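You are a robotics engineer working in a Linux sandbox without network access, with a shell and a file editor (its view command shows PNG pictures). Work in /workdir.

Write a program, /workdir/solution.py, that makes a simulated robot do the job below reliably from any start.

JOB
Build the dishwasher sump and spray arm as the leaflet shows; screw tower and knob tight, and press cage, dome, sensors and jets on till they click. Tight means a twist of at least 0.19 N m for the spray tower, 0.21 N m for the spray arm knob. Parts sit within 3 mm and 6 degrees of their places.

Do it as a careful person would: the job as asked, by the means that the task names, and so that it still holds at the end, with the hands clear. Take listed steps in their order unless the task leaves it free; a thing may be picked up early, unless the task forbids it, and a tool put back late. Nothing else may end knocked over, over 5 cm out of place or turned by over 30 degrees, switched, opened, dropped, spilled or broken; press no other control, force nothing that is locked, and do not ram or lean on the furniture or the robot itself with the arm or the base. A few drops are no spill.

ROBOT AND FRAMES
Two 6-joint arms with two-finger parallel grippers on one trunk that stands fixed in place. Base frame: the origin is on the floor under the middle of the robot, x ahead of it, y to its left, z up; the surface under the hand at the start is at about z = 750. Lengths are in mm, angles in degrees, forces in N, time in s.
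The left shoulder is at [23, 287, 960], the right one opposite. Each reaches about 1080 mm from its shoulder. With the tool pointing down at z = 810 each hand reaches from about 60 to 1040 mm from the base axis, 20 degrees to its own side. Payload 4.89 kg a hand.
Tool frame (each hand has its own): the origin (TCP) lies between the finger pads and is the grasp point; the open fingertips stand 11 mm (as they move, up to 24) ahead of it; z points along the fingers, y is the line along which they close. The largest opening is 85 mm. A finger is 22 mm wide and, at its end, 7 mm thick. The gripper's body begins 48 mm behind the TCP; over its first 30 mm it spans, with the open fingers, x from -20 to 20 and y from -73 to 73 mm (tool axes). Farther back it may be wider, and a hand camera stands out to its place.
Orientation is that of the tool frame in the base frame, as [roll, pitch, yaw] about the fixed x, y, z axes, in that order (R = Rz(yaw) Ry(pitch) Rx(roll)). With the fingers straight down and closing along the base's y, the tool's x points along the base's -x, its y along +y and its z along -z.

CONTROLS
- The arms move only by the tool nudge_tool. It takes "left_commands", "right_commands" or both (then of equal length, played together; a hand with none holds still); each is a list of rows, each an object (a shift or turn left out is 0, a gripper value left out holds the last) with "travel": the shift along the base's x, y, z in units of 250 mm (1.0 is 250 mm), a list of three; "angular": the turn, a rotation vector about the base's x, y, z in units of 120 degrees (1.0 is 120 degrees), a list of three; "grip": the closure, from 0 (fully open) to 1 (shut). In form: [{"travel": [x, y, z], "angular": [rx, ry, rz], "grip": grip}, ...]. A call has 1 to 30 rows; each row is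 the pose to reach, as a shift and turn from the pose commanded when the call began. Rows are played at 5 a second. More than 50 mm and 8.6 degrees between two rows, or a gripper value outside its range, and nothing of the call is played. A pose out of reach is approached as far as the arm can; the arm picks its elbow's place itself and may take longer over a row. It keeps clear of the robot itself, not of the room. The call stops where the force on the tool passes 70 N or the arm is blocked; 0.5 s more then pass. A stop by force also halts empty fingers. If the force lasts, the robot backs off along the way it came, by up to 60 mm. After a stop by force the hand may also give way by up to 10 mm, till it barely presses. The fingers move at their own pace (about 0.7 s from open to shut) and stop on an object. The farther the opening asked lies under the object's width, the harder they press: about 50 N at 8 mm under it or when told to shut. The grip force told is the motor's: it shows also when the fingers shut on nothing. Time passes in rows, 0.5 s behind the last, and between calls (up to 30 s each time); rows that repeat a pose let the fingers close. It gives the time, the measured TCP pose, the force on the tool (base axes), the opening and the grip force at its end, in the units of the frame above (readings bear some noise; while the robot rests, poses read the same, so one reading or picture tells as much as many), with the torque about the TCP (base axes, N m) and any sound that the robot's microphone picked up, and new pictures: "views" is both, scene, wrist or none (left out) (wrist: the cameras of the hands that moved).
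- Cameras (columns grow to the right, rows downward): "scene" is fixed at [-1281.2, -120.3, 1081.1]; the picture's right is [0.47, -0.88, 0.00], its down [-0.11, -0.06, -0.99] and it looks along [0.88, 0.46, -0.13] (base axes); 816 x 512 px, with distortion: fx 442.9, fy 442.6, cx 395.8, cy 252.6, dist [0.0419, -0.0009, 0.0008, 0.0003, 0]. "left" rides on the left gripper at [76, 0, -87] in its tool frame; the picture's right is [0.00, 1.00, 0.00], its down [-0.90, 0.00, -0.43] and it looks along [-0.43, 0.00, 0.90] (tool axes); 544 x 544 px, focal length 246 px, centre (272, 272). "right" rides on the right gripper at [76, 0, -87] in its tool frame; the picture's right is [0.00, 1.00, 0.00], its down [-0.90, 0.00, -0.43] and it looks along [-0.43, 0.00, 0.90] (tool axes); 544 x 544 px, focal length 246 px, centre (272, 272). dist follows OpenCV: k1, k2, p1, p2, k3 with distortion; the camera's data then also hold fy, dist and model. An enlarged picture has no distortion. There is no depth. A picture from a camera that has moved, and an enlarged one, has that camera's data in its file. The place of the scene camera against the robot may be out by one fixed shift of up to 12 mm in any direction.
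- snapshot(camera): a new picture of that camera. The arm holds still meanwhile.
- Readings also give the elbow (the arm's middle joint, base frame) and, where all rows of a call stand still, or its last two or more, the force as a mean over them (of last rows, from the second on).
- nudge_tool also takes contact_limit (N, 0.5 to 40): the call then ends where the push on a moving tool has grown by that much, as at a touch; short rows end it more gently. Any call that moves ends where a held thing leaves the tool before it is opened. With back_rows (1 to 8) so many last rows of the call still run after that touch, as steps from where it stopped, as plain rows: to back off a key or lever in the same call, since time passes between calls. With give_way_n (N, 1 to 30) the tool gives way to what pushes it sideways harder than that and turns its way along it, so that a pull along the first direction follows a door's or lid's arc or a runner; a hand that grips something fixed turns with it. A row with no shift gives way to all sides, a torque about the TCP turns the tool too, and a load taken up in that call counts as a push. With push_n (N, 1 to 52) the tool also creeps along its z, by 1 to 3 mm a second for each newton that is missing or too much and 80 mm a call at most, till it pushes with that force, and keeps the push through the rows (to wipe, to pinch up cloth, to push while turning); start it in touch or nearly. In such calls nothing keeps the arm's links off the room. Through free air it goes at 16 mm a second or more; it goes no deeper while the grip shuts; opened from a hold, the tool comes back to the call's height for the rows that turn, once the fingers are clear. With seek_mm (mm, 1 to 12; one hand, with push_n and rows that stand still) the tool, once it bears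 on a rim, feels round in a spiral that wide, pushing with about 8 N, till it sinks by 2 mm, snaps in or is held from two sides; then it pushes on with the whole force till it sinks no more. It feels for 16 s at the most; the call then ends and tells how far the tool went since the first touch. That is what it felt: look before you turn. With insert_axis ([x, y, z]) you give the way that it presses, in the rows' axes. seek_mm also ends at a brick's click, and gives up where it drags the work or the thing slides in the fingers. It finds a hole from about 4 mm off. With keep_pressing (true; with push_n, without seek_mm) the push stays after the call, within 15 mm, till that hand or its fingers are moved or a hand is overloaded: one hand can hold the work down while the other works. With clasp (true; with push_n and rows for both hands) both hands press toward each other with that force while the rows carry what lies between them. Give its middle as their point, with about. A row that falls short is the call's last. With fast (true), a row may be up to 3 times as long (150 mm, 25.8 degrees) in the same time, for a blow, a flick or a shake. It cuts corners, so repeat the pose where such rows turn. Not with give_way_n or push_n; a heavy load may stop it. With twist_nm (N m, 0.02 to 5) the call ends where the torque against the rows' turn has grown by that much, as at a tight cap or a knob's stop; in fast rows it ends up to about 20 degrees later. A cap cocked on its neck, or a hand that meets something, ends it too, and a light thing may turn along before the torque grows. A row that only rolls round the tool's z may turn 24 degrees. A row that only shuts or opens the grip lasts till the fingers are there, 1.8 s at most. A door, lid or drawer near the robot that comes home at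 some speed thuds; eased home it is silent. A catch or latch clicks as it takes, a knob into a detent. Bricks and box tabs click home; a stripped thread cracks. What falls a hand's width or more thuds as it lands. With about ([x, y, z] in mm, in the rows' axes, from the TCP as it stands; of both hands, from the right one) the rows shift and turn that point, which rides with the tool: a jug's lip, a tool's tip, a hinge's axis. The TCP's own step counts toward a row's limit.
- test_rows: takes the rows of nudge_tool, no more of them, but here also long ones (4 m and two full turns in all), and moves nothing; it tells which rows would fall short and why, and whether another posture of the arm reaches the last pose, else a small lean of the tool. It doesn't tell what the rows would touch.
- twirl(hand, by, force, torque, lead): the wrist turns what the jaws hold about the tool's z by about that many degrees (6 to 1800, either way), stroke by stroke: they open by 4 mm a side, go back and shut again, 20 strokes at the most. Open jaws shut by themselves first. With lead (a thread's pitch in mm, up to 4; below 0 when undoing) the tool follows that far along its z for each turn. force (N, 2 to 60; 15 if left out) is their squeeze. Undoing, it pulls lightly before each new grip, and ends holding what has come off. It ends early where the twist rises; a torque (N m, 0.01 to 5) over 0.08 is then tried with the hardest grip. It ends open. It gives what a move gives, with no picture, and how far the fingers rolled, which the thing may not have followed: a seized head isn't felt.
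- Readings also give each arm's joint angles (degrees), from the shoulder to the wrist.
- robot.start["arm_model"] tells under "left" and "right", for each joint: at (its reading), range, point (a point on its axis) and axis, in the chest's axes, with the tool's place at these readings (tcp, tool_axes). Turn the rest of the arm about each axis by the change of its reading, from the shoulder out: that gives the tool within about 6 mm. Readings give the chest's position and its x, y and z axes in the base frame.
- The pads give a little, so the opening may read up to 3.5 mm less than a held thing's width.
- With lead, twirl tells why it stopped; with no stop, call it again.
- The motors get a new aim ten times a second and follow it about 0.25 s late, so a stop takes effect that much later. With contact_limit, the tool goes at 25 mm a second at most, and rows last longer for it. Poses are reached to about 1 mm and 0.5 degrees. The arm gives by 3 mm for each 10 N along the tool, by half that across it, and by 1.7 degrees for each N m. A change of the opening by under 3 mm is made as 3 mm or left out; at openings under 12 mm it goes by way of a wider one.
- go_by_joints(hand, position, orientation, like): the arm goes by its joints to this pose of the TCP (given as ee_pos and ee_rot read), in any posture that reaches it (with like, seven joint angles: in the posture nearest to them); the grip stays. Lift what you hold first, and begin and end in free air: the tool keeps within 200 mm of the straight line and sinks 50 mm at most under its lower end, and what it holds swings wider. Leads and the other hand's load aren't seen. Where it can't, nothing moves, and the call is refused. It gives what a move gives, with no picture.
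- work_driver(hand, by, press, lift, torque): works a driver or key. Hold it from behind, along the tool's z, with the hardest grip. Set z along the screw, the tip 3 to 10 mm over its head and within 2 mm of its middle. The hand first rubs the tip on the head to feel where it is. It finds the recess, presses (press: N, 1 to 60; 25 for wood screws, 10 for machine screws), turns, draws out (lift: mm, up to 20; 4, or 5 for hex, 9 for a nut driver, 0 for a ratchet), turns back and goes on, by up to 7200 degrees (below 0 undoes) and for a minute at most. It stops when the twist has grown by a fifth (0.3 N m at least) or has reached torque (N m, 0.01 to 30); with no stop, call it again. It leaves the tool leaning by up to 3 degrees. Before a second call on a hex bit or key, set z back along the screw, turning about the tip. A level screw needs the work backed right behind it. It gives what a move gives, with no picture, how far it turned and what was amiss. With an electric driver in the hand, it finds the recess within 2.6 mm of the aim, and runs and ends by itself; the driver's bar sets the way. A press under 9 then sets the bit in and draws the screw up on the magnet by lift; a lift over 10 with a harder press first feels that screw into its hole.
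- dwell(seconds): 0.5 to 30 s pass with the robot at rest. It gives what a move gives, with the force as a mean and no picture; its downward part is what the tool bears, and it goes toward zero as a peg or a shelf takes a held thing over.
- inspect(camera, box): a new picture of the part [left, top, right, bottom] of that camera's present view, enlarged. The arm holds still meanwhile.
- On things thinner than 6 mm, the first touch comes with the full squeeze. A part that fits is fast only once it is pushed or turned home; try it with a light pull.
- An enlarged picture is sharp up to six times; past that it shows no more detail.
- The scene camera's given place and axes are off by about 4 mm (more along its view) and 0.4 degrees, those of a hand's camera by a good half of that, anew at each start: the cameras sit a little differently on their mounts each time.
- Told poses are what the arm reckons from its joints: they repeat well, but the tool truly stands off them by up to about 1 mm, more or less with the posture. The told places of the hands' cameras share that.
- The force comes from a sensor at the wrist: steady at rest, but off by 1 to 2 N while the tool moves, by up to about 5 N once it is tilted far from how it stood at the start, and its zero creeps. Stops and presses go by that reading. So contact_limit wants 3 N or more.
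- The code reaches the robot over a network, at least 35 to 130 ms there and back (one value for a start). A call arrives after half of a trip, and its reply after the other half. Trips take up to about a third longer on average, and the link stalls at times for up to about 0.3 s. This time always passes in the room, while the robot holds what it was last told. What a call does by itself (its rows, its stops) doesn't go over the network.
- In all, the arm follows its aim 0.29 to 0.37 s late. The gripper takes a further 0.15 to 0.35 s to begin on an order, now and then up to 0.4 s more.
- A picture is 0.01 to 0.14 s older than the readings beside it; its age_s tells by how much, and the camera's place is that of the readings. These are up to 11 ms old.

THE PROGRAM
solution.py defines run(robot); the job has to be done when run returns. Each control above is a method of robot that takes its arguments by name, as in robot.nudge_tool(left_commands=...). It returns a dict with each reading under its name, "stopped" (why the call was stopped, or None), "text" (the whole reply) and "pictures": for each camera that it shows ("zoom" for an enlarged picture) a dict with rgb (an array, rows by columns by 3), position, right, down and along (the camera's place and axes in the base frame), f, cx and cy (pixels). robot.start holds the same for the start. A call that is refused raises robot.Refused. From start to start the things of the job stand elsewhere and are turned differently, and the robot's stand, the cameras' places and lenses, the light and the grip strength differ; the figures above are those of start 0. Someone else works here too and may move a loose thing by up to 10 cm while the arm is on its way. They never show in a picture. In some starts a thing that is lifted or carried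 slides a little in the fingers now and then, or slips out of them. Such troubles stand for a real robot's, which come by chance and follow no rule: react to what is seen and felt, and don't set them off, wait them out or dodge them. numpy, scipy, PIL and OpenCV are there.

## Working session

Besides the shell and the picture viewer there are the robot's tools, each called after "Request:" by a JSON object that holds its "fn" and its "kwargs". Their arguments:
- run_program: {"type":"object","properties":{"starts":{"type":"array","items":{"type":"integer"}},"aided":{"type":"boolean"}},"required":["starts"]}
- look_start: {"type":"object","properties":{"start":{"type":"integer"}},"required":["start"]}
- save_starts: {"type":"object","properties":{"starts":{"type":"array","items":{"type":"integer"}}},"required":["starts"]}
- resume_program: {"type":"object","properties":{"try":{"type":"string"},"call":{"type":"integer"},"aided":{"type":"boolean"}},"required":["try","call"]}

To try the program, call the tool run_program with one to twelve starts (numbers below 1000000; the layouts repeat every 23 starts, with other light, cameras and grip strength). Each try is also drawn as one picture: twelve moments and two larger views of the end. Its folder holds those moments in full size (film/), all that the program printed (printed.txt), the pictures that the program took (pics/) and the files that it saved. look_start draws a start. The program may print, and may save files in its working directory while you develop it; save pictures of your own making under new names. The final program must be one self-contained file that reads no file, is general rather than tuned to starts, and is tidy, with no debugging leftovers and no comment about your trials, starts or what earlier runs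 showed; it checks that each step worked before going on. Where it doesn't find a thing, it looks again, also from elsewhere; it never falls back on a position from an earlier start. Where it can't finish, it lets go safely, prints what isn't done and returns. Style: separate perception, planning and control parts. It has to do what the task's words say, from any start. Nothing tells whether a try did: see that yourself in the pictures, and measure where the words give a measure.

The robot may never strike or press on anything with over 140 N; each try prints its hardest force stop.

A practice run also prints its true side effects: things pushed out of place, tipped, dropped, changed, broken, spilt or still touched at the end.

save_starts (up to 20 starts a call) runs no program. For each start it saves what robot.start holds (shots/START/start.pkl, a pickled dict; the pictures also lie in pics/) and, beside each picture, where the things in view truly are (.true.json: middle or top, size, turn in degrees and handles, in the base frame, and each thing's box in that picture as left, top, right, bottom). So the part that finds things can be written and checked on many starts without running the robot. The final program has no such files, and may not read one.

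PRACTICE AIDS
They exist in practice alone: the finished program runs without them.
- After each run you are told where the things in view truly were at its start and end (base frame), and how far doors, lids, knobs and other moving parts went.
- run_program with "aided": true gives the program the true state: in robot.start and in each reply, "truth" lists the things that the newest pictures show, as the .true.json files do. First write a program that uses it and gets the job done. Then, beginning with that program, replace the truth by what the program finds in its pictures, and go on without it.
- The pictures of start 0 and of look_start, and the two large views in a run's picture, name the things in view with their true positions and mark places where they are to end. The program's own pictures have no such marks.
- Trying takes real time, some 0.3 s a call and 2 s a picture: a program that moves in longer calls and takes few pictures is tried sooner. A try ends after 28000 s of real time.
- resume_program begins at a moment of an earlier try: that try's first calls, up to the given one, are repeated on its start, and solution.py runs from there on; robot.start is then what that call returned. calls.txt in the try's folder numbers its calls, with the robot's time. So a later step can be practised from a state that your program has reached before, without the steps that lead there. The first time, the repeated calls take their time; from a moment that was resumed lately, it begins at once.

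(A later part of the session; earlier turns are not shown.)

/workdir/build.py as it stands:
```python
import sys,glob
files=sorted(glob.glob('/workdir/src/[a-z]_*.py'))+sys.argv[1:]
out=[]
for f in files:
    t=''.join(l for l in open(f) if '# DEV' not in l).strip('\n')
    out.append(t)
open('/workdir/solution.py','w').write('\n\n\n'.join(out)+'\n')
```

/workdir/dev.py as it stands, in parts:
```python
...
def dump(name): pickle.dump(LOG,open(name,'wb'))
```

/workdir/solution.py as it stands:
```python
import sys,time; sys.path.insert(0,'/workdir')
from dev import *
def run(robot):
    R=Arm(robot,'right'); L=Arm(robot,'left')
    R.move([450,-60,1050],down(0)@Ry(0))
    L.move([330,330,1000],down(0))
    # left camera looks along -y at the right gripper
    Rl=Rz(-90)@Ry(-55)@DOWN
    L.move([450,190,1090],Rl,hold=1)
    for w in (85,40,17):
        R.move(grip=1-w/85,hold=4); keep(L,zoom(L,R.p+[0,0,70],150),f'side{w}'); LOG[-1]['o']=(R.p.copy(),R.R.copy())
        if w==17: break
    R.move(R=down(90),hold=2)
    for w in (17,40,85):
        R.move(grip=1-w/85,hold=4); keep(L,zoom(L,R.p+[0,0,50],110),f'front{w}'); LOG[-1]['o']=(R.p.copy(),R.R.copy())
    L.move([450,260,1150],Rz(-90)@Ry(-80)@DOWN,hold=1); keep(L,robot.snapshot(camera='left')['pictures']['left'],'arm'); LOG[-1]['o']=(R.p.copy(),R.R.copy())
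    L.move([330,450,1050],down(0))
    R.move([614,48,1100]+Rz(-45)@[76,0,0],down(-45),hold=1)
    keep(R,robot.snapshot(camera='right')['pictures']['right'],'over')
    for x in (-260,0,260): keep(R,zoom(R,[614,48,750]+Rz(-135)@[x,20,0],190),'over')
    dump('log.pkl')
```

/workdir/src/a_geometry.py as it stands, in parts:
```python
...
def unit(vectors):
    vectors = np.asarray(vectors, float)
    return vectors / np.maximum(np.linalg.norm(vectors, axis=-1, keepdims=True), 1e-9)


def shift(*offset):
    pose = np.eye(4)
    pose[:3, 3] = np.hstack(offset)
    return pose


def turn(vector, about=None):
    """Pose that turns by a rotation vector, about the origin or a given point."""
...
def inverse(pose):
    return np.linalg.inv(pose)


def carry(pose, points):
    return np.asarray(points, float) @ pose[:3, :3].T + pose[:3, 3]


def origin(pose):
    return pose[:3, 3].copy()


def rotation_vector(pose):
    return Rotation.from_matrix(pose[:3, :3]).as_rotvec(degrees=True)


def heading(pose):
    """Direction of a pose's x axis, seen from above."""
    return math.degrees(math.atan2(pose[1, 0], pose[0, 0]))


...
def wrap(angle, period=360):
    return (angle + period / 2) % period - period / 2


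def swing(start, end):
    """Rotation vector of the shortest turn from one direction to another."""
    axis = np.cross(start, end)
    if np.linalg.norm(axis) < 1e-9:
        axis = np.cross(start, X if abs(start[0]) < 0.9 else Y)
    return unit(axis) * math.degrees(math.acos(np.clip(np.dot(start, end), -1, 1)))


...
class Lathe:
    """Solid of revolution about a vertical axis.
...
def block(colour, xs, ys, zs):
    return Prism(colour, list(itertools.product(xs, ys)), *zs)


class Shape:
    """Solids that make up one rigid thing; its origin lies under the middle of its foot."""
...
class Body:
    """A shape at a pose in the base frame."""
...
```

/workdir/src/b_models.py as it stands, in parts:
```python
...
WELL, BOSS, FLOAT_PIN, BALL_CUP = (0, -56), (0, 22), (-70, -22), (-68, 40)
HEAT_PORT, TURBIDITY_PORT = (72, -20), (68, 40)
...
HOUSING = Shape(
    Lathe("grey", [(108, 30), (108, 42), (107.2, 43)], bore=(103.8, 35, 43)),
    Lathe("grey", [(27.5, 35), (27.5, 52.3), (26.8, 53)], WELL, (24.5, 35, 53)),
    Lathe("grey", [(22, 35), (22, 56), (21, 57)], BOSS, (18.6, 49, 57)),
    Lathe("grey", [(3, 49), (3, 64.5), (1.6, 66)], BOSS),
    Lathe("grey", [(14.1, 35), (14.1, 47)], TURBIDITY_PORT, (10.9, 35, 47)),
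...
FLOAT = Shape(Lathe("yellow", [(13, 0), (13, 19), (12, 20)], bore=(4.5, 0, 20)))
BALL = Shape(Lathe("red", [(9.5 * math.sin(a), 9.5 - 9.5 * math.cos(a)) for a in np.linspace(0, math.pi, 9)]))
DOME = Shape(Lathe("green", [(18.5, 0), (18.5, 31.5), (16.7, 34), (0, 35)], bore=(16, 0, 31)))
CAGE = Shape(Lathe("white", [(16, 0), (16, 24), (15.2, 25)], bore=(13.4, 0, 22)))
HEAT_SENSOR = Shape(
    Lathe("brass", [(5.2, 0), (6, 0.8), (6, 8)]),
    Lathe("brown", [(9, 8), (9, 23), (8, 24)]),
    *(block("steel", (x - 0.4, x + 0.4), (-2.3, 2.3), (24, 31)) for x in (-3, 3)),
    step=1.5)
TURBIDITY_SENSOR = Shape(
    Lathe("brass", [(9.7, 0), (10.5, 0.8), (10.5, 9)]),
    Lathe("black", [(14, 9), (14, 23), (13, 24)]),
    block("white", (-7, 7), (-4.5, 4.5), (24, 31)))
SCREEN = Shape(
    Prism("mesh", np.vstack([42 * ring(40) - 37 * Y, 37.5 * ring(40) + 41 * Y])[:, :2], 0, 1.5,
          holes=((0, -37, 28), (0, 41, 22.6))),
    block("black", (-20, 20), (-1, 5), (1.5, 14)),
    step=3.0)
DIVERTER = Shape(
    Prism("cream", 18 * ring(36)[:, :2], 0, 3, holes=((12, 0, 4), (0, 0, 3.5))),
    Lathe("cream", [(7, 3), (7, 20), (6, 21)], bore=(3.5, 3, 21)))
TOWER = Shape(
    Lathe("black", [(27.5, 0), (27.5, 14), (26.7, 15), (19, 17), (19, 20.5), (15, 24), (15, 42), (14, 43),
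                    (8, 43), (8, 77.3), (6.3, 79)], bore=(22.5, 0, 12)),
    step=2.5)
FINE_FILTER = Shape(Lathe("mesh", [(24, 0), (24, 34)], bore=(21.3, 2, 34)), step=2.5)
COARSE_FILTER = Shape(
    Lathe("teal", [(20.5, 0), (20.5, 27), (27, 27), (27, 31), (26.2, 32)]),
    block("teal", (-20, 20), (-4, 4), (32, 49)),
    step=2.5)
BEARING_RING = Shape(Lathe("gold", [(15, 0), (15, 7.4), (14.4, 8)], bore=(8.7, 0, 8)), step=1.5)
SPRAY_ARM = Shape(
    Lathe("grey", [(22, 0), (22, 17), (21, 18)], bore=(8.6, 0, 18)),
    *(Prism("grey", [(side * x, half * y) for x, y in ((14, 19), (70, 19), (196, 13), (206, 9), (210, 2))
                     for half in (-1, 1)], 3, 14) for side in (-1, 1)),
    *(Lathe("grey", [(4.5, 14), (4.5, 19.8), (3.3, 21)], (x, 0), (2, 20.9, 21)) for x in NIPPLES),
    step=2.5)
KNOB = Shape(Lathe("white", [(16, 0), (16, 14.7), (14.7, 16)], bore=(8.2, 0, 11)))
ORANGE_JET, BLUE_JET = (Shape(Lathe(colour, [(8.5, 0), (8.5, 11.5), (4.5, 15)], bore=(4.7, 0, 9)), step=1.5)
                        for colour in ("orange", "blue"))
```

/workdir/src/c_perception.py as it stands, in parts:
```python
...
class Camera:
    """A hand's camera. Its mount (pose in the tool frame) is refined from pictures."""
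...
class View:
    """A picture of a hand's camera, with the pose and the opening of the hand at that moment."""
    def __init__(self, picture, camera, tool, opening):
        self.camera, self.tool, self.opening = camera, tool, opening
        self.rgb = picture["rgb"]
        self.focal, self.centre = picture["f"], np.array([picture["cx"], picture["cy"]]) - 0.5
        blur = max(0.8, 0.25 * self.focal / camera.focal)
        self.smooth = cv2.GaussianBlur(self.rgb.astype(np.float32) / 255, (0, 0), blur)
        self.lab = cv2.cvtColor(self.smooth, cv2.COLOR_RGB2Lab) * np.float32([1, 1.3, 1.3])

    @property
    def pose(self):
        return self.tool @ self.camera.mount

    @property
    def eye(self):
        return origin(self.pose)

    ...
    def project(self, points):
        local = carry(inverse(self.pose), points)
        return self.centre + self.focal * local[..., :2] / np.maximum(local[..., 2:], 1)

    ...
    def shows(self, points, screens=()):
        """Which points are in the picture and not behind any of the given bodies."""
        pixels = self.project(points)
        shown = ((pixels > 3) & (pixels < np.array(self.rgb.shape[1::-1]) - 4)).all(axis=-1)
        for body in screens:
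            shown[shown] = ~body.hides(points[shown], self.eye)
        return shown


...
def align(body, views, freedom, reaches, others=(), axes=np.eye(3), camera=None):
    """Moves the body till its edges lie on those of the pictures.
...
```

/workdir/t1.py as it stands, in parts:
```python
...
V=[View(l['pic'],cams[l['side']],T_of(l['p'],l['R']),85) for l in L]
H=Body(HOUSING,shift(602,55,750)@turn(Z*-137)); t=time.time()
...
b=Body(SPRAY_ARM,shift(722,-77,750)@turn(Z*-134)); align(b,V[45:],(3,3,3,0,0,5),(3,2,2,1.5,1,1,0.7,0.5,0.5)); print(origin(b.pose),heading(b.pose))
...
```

View /workdir/tmp/m1.png

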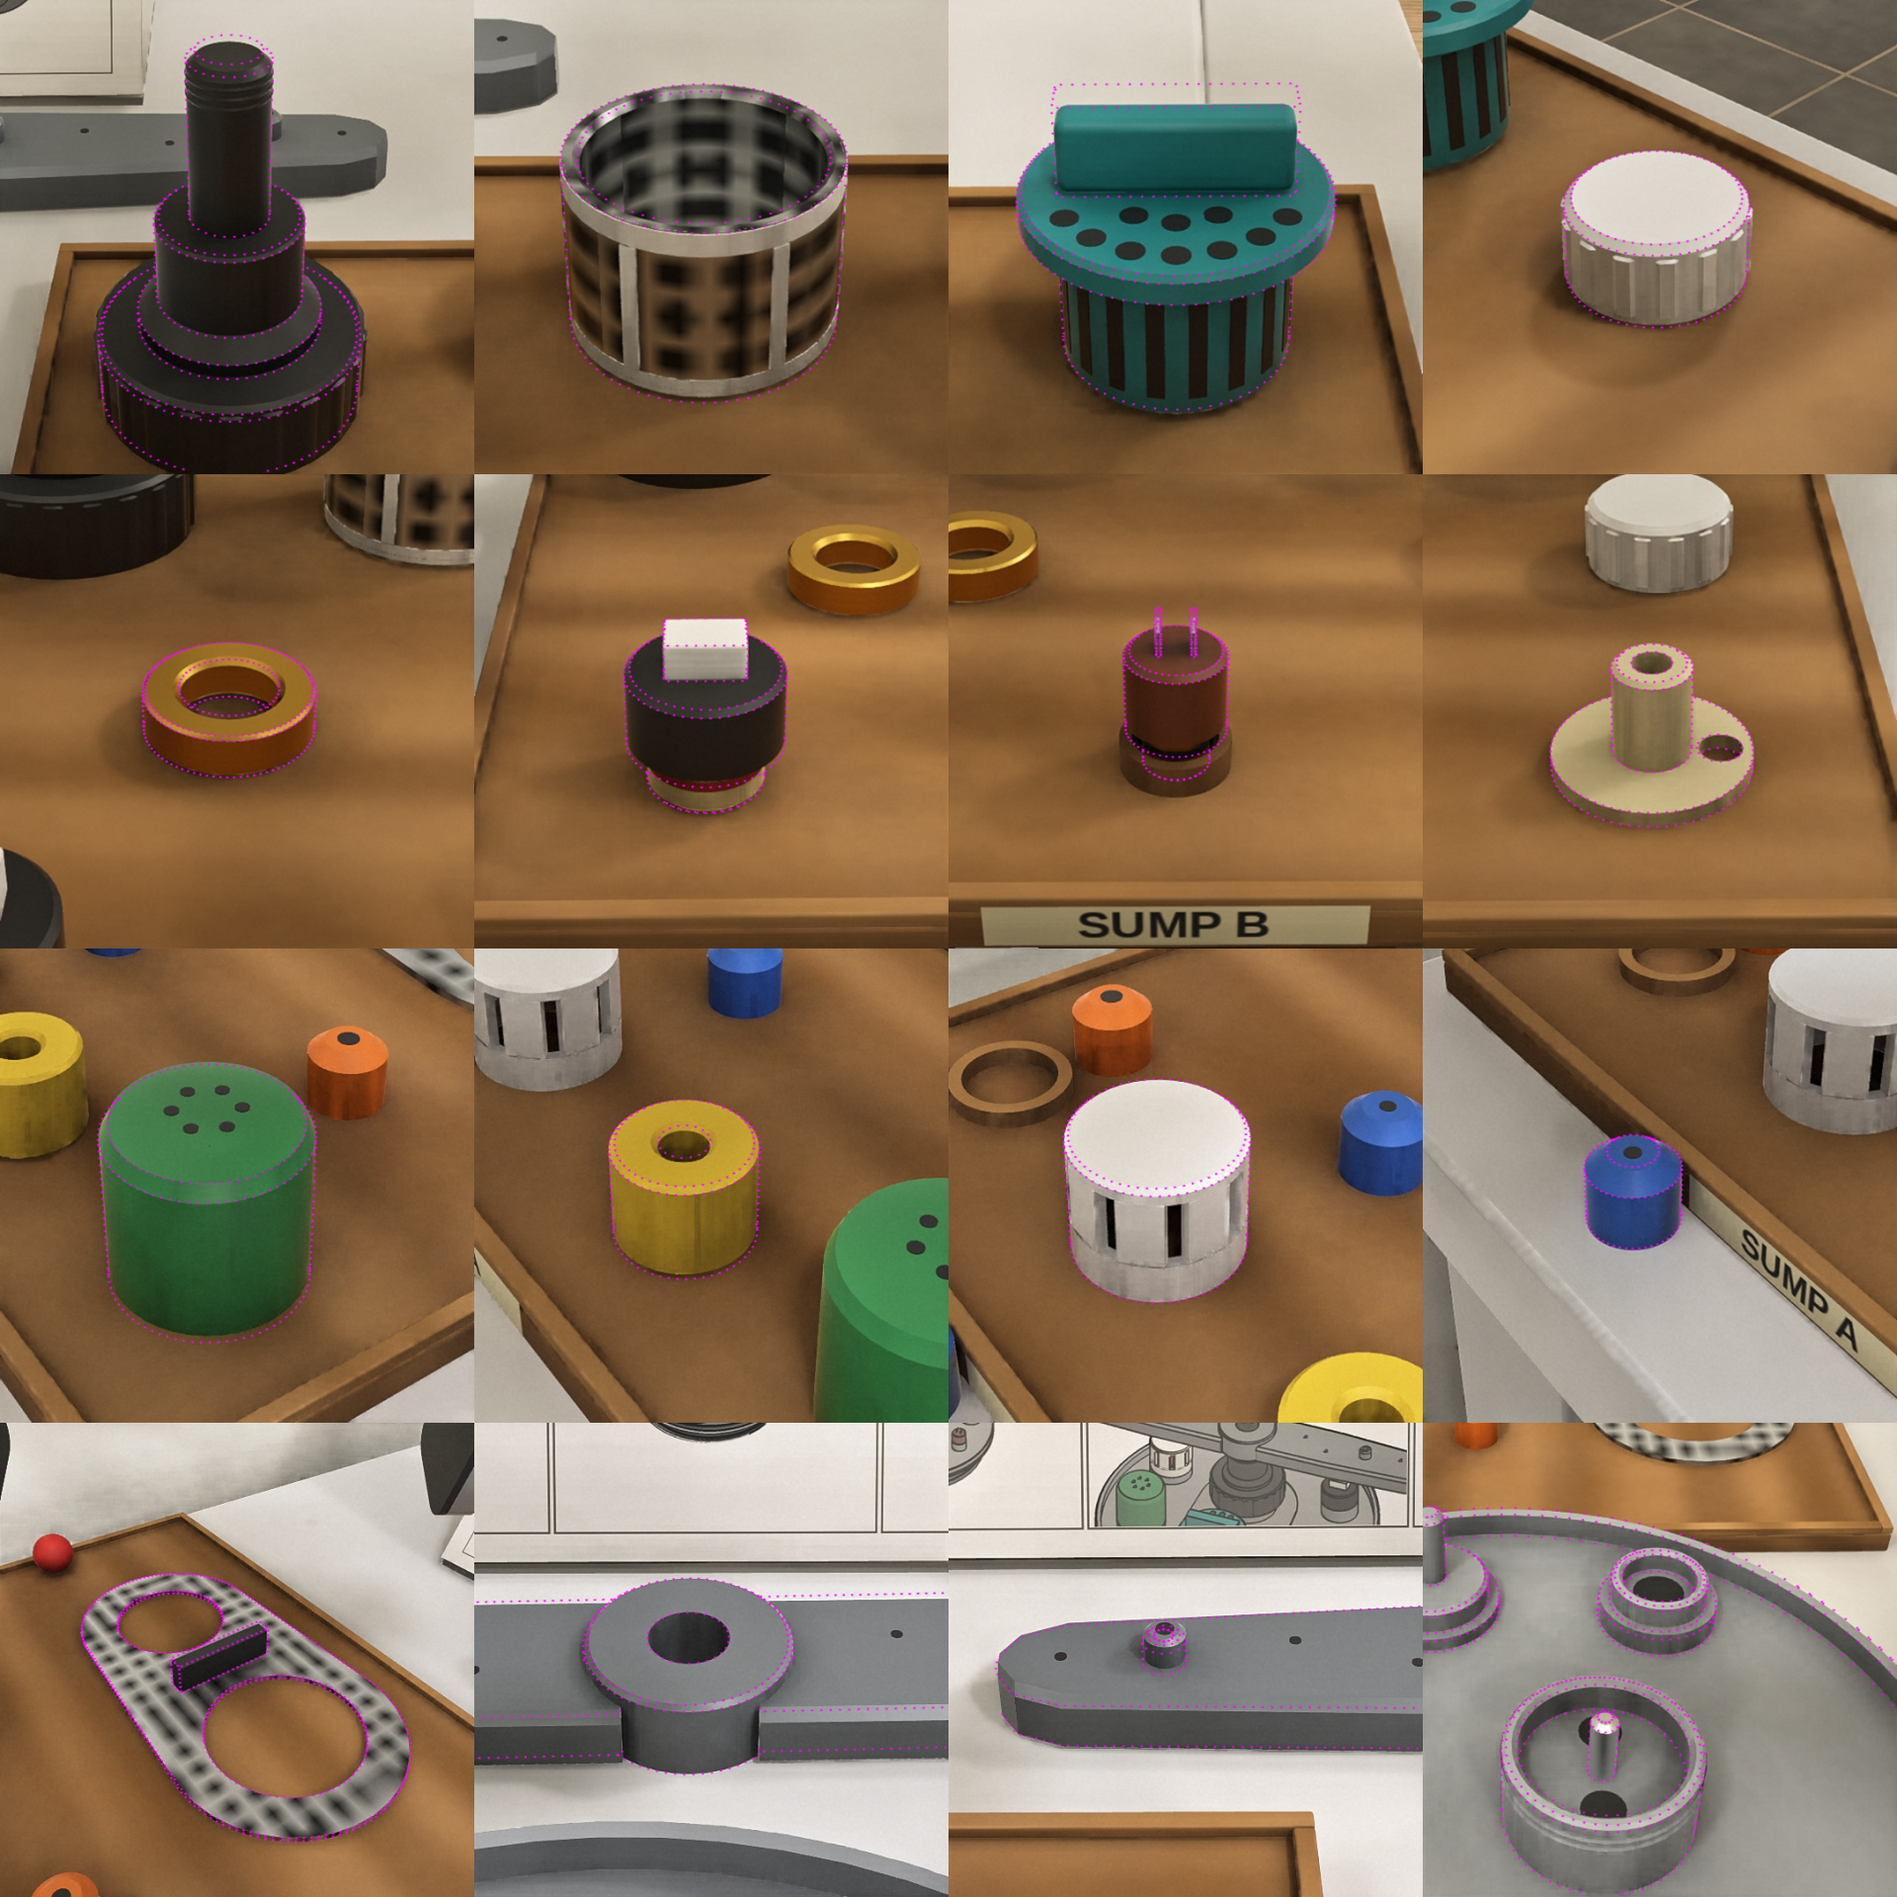

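```bash
cd /workdir
python3 - <<'E'
p='/workdir/src/b_models.py'; s=open(p).read()
s=s.replace("""[(20.5, 0), (20.5, 27), (27, 27), (27, 31), (26.2, 32)]),
    block("teal", (-20, 20), (-4, 4), (32, 49)),""","""[(19.3, 0), (20.5, 1.2), (20.5, 30), (27, 30), (27, 34), (26.2, 35)]),
    block("teal", (-20, 20), (-4, 4), (35, 49)),""")
s=s.replace("""[(27.5, 0), (27.5, 14), (26.7, 15), (19, 17), (19, 20.5), (15, 24), (15, 42), (14, 43),
                    (8, 43),""","""[(27.5, 0), (27.5, 17), (26.7, 18), (19, 18), (19, 21.5), (15, 25), (15, 43), (14, 44),
                    (8, 44),""")
s+='''
TRAY_SIZE, TRAY_FLOOR, TRAY_RIM = np.array([250.0, 238.0]), 8.0, 13.0
TRAY = Shape(
    block("wood", (-122, 122), (-116, 116), (0, TRAY_FLOOR)),
    *(block("wood", (side * 122, side * 125), (-119, 119), (0, TRAY_RIM)) for side in (-1, 1)),
    *(block("wood", (-122, 122), (side * 116, side * 119), (0, TRAY_RIM)) for side in (-1, 1)),
    step=4.0)
BALL_HOLDER = Shape(Lathe("wood", [(12.5, 0), (12.5, 4)], bore=(10, 0, 4)))
SENSOR_HOLDER = Shape(Lathe("wood", [(10, 0), (10, 6)], bore=(7, 0, 6)))


@dataclass(frozen=True, eq=False)
class Kind:
    """A kind of part: how it is held and how it is fitted."""
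    name: str
    shape: Shape
    fit: str                    # "loose", "click" or "screw"
    width: float                # between the pads
    tips: tuple                 # heights of the fingertips over the part's foot, the best first
    entry: float                # how far it goes down from the first touch of its guide
    period: float = 0           # the turn after which it looks the same; 0 if it is round
    closing: float = None       # the direction that the fingers must close along, if there is one
    hold_at: tuple = (0, 0)


KINDS = {kind.name: kind for kind in (
    Kind("float", FLOAT, "loose", 26, (5, 8, 11), 22),
    Kind("ball", BALL, "loose", 19, (3.5, 5, 6.5), 6),
    Kind("dome", DOME, "click", 37, (12, 17, 22), 29),
    Kind("cage", CAGE, "click", 32, (7, 11, 15), 21),
    Kind("heat sensor", HEAT_SENSOR, "click", 18, (10.5, 13), 8, period=180),
    Kind("turbidity sensor", TURBIDITY_SENSOR, "click", 28, (11.5, 15), 9, period=180),
    Kind("screen", SCREEN, "loose", 40, (3.5, 6), 22, period=360, closing=0, hold_at=(0, 2)),
    Kind("diverter disc", DIVERTER, "loose", 14, (10, 13), 17, period=360),
    Kind("tower", TOWER, "screw", 30, (27, 31), 25),
    Kind("fine filter", FINE_FILTER, "loose", 48, (20, 23), 18),
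    Kind("coarse filter", COARSE_FILTER, "loose", 8, (37, 40), 30, period=180, closing=90),
    Kind("bearing ring", BEARING_RING, "loose", 30, (1.5, 3), 35),
    Kind("spray arm", SPRAY_ARM, "loose", 44, (3, 6), 27, period=180, closing=90),
    Kind("knob", KNOB, "screw", 32, (3, 6.5), 9),
    Kind("orange jet", ORANGE_JET, "click", 17, (2, 4, 6), 7),
    Kind("blue jet", BLUE_JET, "click", 17, (2, 4, 6), 7))}

FULL_OPENING = 85.0
FINGERS_DOWN = turn(Y * 180)


def fingertip(opening):
    """How far the fingertips stand ahead of the tool's origin."""
    return math.sqrt(57.15 ** 2 - (opening / 2 - 5.4) ** 2) - 32.4


def hand_boxes(opening):
    """The hand as boxes in the tool frame: rows of (x, y, z) ranges. The first two are the pads."""
    gap, tip = opening / 2, fingertip(opening)
    finger = [((-11, 11), (gap, gap + 7), (tip - 37, tip)),
              ((-11, 11), (gap + 7, gap + 14), (tip - 45, tip - 6)),
              ((-19, 19), (gap, min(gap + 40, 76)), (-48, tip - 42))]
    boxes = [(xs, sorted(side * y for y in ys), zs) for xs, ys, zs in finger for side in (-1, 1)]
    boxes += [((-20, 20), (-75, 75), (-98, -48)), ((-38, 38), (-38, 38), (-240, -98)),
              ((-55, -37), (-18, 18), (-122, -82)), ((37, 98), (-15, 15), (-125, -80))]
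    return np.array(boxes, float)


def hand_corners(opening):
    return np.array([list(itertools.product(*box)) for box in hand_boxes(opening)])
'''
open(p,'w').write(s)
p='/workdir/src/c_perception.py'; s=open(p).read()
s=s.replace("""* np.float32([1, 1.3, 1.3])
""","""* np.float32([1, 1.3, 1.3])
        self.clear = np.ones(self.rgb.shape[:2], np.uint8)
        for corners in hand_corners(opening)[:7]:
            outline = cv2.convexHull(self.project(carry(tool, corners)).round().astype(np.int32))
            cv2.fillConvexPoly(self.clear, outline, 0)
        margin = 2 * round(3 * self.focal / camera.focal) + 1
        self.clear = cv2.erode(self.clear, np.ones((margin, margin), np.uint8))
""")
s=s.replace("""        \"\"\"Which points are in the picture and not behind any of the given bodies.\"\"\"""","""        \"\"\"Which points are in the picture, and behind neither the hand nor one of the given bodies.\"\"\"""")
s=s.replace("""        for body in screens:
""","""        shown[shown] = self.clear[tuple(pixels[shown].round().astype(int).T[::-1])] > 0
        for body in screens:
""")
open(p,'w').write(s)
E
cat > src/d_planning.py <<'E'
from c_perception import *  # DEV
# ======================================================================================
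# Planning
# ======================================================================================


def tool_pose(position, yaw, lean=0.0):
    """Tool pose with the fingers down, then leant forward (away from the camera) and turned by yaw."""
    return shift(position) @ turn(Z * yaw) @ turn(-Y * lean) @ FINGERS_DOWN


class Linkage:
    """Kinematics of one arm, from the model that the robot gives."""

    def __init__(self, model, chest):
        real = [index for index, axis in enumerate(model["axis"]) if any(axis)]
        self.at, self.range = np.array(model["at"])[real], np.array(model["range"])[real]
        self.points = carry(chest, np.array(model["point"])[real])
        self.axes = unit(np.array(model["axis"])[real] @ chest[:3, :3].T)
        self.tool = shift(model["tcp"])
        self.tool[:3, :3] = Rotation.from_matrix(np.array(model["tool_axes"]).T).as_matrix()
        self.tool = chest @ self.tool
        self.offset = (origin(self.tool) - self.points[0]) @ self.axes[1] * np.sign(
            self.axes[1] @ np.cross(Z, origin(self.tool) - self.points[0]))

    def bearing(self, position):
        """Direction of the arm's plane when the tool hangs at a position."""
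        x, y, _ = position - self.points[0]
        return math.degrees(math.atan2(y, x) - math.asin(np.clip(self.offset / math.hypot(x, y), -1, 1)))

    def split(self, tool):
        """A tool's turn as its swing away from straight down and its yaw, within the wrist's range."""
        lean = swing(-Z, tool[:3, 2])
        yaw = heading(turn(-lean) @ tool @ FINGERS_DOWN)
        bearing = self.bearing(origin(tool))
        return lean, bearing + wrap(yaw - bearing)

    def between(self, start, end, step, angle_step):
        """Poses along a straight way from one pose to another that the wrist can follow."""
        (lean0, yaw0), (lean1, yaw1) = self.split(start), self.split(end)
        way = origin(end) - origin(start)
        count = math.ceil(max(np.linalg.norm(way) / step,
                              (np.linalg.norm(lean1 - lean0) + abs(yaw1 - yaw0)) / angle_step, 1))
        return [shift(origin(start) + t * way) @ turn(lean0 + t * (lean1 - lean0))
                @ turn(Z * (yaw0 + t * (yaw1 - yaw0))) @ FINGERS_DOWN for t in np.arange(1, count + 1) / count]

    def forward(self, joints):
        pose, points, axes = np.eye(4), [], []
        for point, axis, angle in zip(self.points, self.axes, joints - self.at):
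            points.append(carry(pose, point))
            axes.append(pose[:3, :3] @ axis)
            pose = pose @ turn(axis * angle, point)
        return pose @ self.tool, np.array(points), np.array(axes)

    def reach(self, tool):
        """The places of the joints with the tool at a pose; None if that is not within easy reach."""
        joints = self.at.copy()
        swivel = self.bearing(origin(tool)) - self.bearing(origin(self.tool))
        joints[0] += swivel * self.axes[0][2]
        joints[5] += (self.split(tool)[1] - self.split(self.tool)[1] - swivel) * self.axes[5][2]
        for _ in range(40):
            pose, points, axes = self.forward(joints)
            miss = np.hstack([origin(tool) - origin(pose), 4 * rotation_vector(tool @ inverse(pose))])
            if np.linalg.norm(miss) < 1:
                within = (joints > self.range[:, 0] + 12) & (joints < self.range[:, 1] - 12)
                return points if within.all() and 20 < abs(joints[4]) < 160 else None
            slopes = np.hstack([np.radians(np.cross(axes, origin(pose) - points)), 4 * axes]).T
            step = np.linalg.solve(slopes.T @ slopes + 0.05 * np.eye(6), slopes.T @ miss)
            joints += step / max(1, np.abs(step).max() / 15)
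            joints[2] = max(joints[2], 5)
        return None


def hand_clearance(tool, opening, points):
    """Least distance from the hand to any of the points."""
    if not len(points):
        return math.inf
    boxes = hand_boxes(opening)
    local = carry(inverse(tool), points)[:, None]
    outside = np.maximum(np.maximum(boxes[..., 0] - local, local - boxes[..., 1]), 0)
    return math.sqrt((outside ** 2).sum(axis=-1).min())


def upright_grip(kind, yaw, lean, tips):
    """Tool pose in a part's frame that holds it with the pads' lowest corner at a height."""
    inset = 11 - 5 * min(1, abs(lean) / 30)
    crossing = np.array([math.copysign(11 - inset, lean), 0, fingertip(kind.width)])
    height = tips + inset * abs(math.sin(math.radians(lean)))
    return tool_pose((*kind.hold_at, height), yaw, lean) @ shift(-crossing)
E
cat > src/e_control.py <<'E'
from d_planning import *  # DEV
# ======================================================================================
# Control
# ======================================================================================


def told_pose(reply, side):
    pose = shift(reply[side + "_ee_pos"])
    pose[:3, :3] = Rotation.from_euler("xyz", reply[side + "_ee_rot"], degrees=True).as_matrix()
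    return pose


class Hand:
    """One arm with its gripper and camera."""

    def __init__(self, robot, side):
        self.robot, self.side = robot, side
        self.read(robot.start)
        self.aim = self.pose
        chest = shift(robot.start["chest position"])
        chest[:3, :3] = np.array(robot.start["chest axes"]).T
        self.linkage = Linkage(robot.start["arm_model"][side], chest)
        self.camera = Camera(robot.start["pictures"][side], self.pose)

    def read(self, reply):
        self.pose = told_pose(reply, self.side)
        self.opening = reply[self.side + "_grip_width"]
        self.squeeze = reply[self.side + "_finger_force"]
        self.force = np.array(reply.get(self.side + "_mean force", reply[self.side + "_wrist_force"]))
        self.torque = np.array(reply[self.side + "_torque"])

    def play(self, poses, opening=None, **options):
        """Goes through poses in one call."""
        rows = [{"travel": ((origin(pose) - origin(self.aim)) / 250).tolist(),
                 "angular": (rotation_vector(pose @ inverse(self.aim)) / 120).tolist()} for pose in poses]
        if opening is not None:
            for row in rows:
                row["grip"] = float(np.clip(1 - opening / FULL_OPENING, 0, 1))
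        reply = self.robot.nudge_tool(**{self.side + "_commands": rows}, **options)
        self.read(reply)
        self.aim = self.pose if reply["stopped"] or "push_n" in options else poses[-1]
        return reply

    def move(self, target, step=45, rest=1, **options):
        """Goes to a pose in a straight line, and rests there for some rows."""
        poses = self.linkage.between(self.aim, target, step, 8) + [target] * rest
        for first in range(0, len(poses), 20):
            reply = self.play(poses[first:first + 20], **options)
            if reply["stopped"]:
                break
        return reply

    def settle(self, target, tolerance=0.3):
        """Trims the aim till the tool is measured at a nearby pose, seen from above."""
        for _ in range(5):
            miss = (origin(target) - origin(self.pose)) * (1, 1, 0)
            if np.linalg.norm(miss) < tolerance:
                break
            self.play([shift(0.8 * miss) @ self.aim] * 2)

    def set_opening(self, opening):
        return self.play([self.aim], opening)

    def look(self, point=None, radius=None):
        """A view of the whole field, or an enlarged one of a ball around a point."""
        if point is None:
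            picture = self.robot.snapshot(camera=self.side)["pictures"][self.side]
        else:
            size, local = self.camera.size, carry(inverse(self.pose @ self.camera.mount), point)
            stretch = np.linalg.norm(local) / local[2] ** 2
            half = int(np.clip(self.camera.focal * radius * stretch, size / 12, size / 2))
            middle = np.clip(size / 2 + self.camera.focal * local[:2] / local[2], half, size - half).astype(int)
            box = [*(middle - half).tolist(), *(middle + half).tolist()]
            picture = self.robot.inspect(camera=self.side, box=box)["pictures"]["zoom"]
        return View(picture, self.camera, self.pose, self.opening)
E
cat > exp1.py <<'E'
import pickle
np.set_printoptions(precision=2,suppress=True,linewidth=200)
NAMES={'overfill float':'float','check ball':'ball','float dome':'dome','ball cage':'cage','heat sensor':'heat sensor','turbidity sensor':'turbidity sensor','sump screen':'screen','diverter disc':'diverter disc','spray tower':'tower','fine filter':'fine filter','coarse filter':'coarse filter','arm bearing ring':'bearing ring','lower spray arm':'spray arm','spray arm knob':'knob','blue spray jet':'blue jet'}
LOG=[]
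def keep(v,tag,hand): LOG.append(dict(tag=tag,side=hand.side,tool=v.tool,opening=v.opening,mount=v.camera.mount.copy(),pic=dict(rgb=v.rgb,f=v.focal,cx=v.centre[0]+.5,cy=v.centre[1]+.5))); return v
def over(hand,P,height,yaw,lean=0,slant=0):
    T=tool_pose((0,0,0),yaw,lean); eye=P+turn(Z*yaw)[:3,:3]@np.array([-math.tan(math.radians(slant))*height,0,height])
    return shift(eye-origin(T@hand.camera.mount))@T
def extra(rep):
    return [l for l in rep['text'].split('\n') if not l.startswith(('t:','left_','right_','chest','head'))]
def show(tag,h,rep): print('  ',tag,origin(h.pose),'F',h.force,'T',h.torque,'w',h.opening,'sq',h.squeeze,extra(rep))
PARK=dict(left=tool_pose((350,480,1050),0),right=tool_pose((380,-420,1050),0))
def calibrate(h,H):
    vs=[]; c=origin(H.pose)+Z*50; y0=-20 if h.side=='left' else 0
    for yaw,ht,lean,slant in((90,200,-10,0),(0,190,15,35),(-90,200,-10,0),(-45,300,0,-10)):
        h.move(over(h,c,ht,y0+yaw,lean,slant),rest=2); vs.append(keep(h.look(c,115),'cal',h))
    align(H,vs,(10,10,3,0,0,5),(6,5,4,3,2,2,1.5,1,1,0.7,0.5,0.5),camera=h.camera)
    print(h.side,'housing',origin(H.pose),heading(H.pose),origin(h.camera.mount))
def lift(h,z=930):
    T=h.aim.copy(); T[2,3]=max(z,T[2,3]); h.move(T,rest=0)
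def pick(h,kind,b,yaw,lean=0):
    lift(h)
    h.move(over(h,origin(b.pose),200,yaw,lean,lean),rest=2,opening=kind.width+12)
    v=keep(h.look(b.middle,max(36,min(b.shape.reach*1.2,120))),'pick '+kind.name,h)
    align(b,[v],(3,3,0,0,0,5 if kind.period else 0),(3,2,2,1.5,1,1,0.7,0.5,0.5))
    gy=yaw-heading(b.pose)
    if kind.closing is not None: gy=gy+wrap(kind.closing+90-gy,180)
    g=upright_grip(kind,gy,lean,kind.tips[0]); T=b.pose@g
    h.move(shift(Z*(kind.shape.height-kind.tips[0]+15))@T,rest=0)
    h.move(shift(Z*3)@T,step=10); h.settle(T); r=h.move(shift(origin(h.aim-h.pose)*(1,1,0))@T)
    r=h.set_opening(kind.width-8); show('gripped',h,r)
    g=inverse(b.pose)@h.pose
    if kind.closing is None or True:
        off=carry(inverse(g),np.array([*kind.hold_at,kind.tips[0]]))[1]; g=g@shift(0,off,0)
    h.move(shift(Z*30)@h.aim,step=15,rest=0); lift(h); show('lifted',h,h.move(h.aim,rest=2))
    held=Body(kind.shape,h.pose@inverse(g)); v=keep(h.look(held.middle,max(30,min(held.shape.reach*1.1,90))),'held '+kind.name,h); p0=held.pose.copy()
    LOG[-1]['g']=g
    align(held,[v],(1,1,1,0.5,3,2 if kind.period else 0),(2,1.5,1,1,0.7,0.5),axes=h.pose[:3,:3])
    print('   in hand shift',h.pose[:3,:3].T@(held.middle-carry(p0,held.shape.middle)),h.pose[:3,:3].T@rotation_vector(held.pose@inverse(p0)))
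    return g
def hover(h,kind,g,H,seat,yaw,mounted):
    def tool():
        S=H.pose@seat
        if not kind.period: S=S@turn(Z*(yaw-heading(S@g@FINGERS_DOWN)))
        else: S=S@turn(Z*kind.period*round(wrap(yaw-heading(S@g@FINGERS_DOWN))/kind.period))
        return S@g
    T=tool(); V=T.copy(); V[2,3]=950; V[:2,3]+=(origin(H.pose)-origin(V@h.camera.mount))[:2]*0.6
    h.move(V,step=35,rest=2)
    v=keep(h.look(origin(H.pose)+Z*45,110),'seat '+kind.name,h)
    align(H,[v],(3,3,0,0,0,2),(2,1.5,1,1,0.7,0.5),others=[Body(kind.shape,h.pose@inverse(g))]+[Body(s,H.pose@p) for s,p in mounted])
    print('   housing',origin(H.pose),round(heading(H.pose),2))
    T=tool(); V=T.copy(); V[2,3]=950; h.move(V,step=35,rest=0)
    h.move(shift(Z*(kind.entry+3))@T,step=20); h.settle(T)
    return T
def run(robot):
    L,R=Hand(robot,'left'),Hand(robot,'right')
    B={}
    for t in robot.start['truth']:
        P=shift(*t['centre'][:2],758 if t['foot_top_z'][0]>751 else 750)@turn(Z*t['yaw'])
        if t['name']=='sump housing': H0=P
        else: B[NAMES[t['name']]]=Body(KINDS[NAMES[t['name']]].shape,P)
    Hs={}
    for h,o in((R,L),(L,R)):
        o.move(PARK[o.side]); Hs[h.side]=Body(HOUSING,H0.copy()); calibrate(h,Hs[h.side]); lift(h)
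    mounted=[]
    steps=[('float',L,(*FLOAT_PIN,46),0,0,0),('ball',L,(*BALL_CUP,43),45,30,45),('dome',L,(*FLOAT_PIN,39),-45,0,-45),('cage',L,(*BALL_CUP,41),30,20,-45),
      ('heat sensor',R,(*HEAT_PORT,39),-45,0,-45),('turbidity sensor',R,(*TURBIDITY_PORT,38),-45,0,-45),('screen',L,(0,-19,35),45,15,-45),('diverter disc',R,(*BOSS,49),-45,0,-45),('tower',R,(*BOSS,46),45,0,100)]
    try:
      for name,h,seat,yaw,lean,pyaw in steps:
        o=L if h is R else R; kind=KINDS[name]; H=Hs[h.side]; seat=shift(seat); print(name)
        if np.linalg.norm(origin(o.aim)-origin(PARK[o.side]))>5: lift(o); o.move(PARK[o.side])
        g=pick(h,kind,B[name],yaw,lean)
        T=hover(h,kind,g,H,seat,pyaw,mounted)
        keep(h.look(origin(H.pose@seat)+Z*15,45),'hover '+name,h)
        z=lambda:round(h.pose[2,3]-T[2,3],1)
        r=h.move(shift(-Z*(kind.entry+3+(2 if name!='ball' else -3.5)))@h.aim,step=3,rest=0,contact_limit=5); show(f'touch {z()} {(origin(h.pose)-origin(T))[:2]}',h,r)
        if name=='tower': break
        if kind.fit=='click':
            for F in (8,15,25,40):
                r=h.play([h.aim]*6,push_n=F,insert_axis=[0,0,-1],seek_mm=2) if F==8 else h.play([h.aim]*6,push_n=F,seek_mm=1,insert_axis=[0,0,-1])
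                show(f'push {F} {z()}',h,r)
        elif z()>1.5 and name!='ball':
            r=h.play([h.aim]*3,push_n=8,insert_axis=[0,0,-1],seek_mm=3); show(f'seek {z()}',h,r)
        h.set_opening(kind.width+8); h.move(shift(Z*40)@h.aim,step=15,rest=2)
        keep(h.look(origin(H.pose@seat)+Z*15,45),'done '+name,h); lift(h)
        mounted.append((kind.shape,seat))
    finally: pickle.dump(LOG,open('log.pkl','wb'))
E
python3 build.py exp1.py; python3 - <<'E'
import sys,pickle,time; sys.path.insert(0,'/workdir')
from solution import *
class Rb: start=pickle.load(open('/workdir/shots/2/start.pkl','rb'))
for s in('left','right'):
    h=Hand(Rb,s); print(h.linkage.offset,h.linkage.bearing(origin(h.pose)),Rb.start[s+'_joint angles'])
    for T in (tool_pose((902,283,790),45,30),tool_pose((1002,245,790),45,0),tool_pose((1002,245,790),45,25),tool_pose((500,-100,790),150,0)):
        t=time.time(); r=h.linkage.reach(T); print(None if r is None else r[3:].round().tolist(),round(time.time()-t,3))
E
```

```text
-134.02592555376503 0.3260625542291476 [-0.3, 14.4, 0.0, 89.5, 103.9, 90.0, -0.3]
[[738.0, 334.0, 966.0], [723.0, 208.0, 966.0], [852.0, 233.0, 913.0]] 0.002
None 0.008
[[850.0, 311.0, 982.0], [834.0, 185.0, 982.0], [959.0, 203.0, 919.0]] 0.002
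None 0.001
134.17594389521082 13.792889919253042 [13.8, 6.7, 0.0, 101.2, 107.9, 90.0, 13.8]
None 0.008
None 0.008
None 0.008
[[454.0, -255.0, 1032.0], [407.0, -137.0, 1032.0], [500.0, -100.0, 932.0]] 0.001
```

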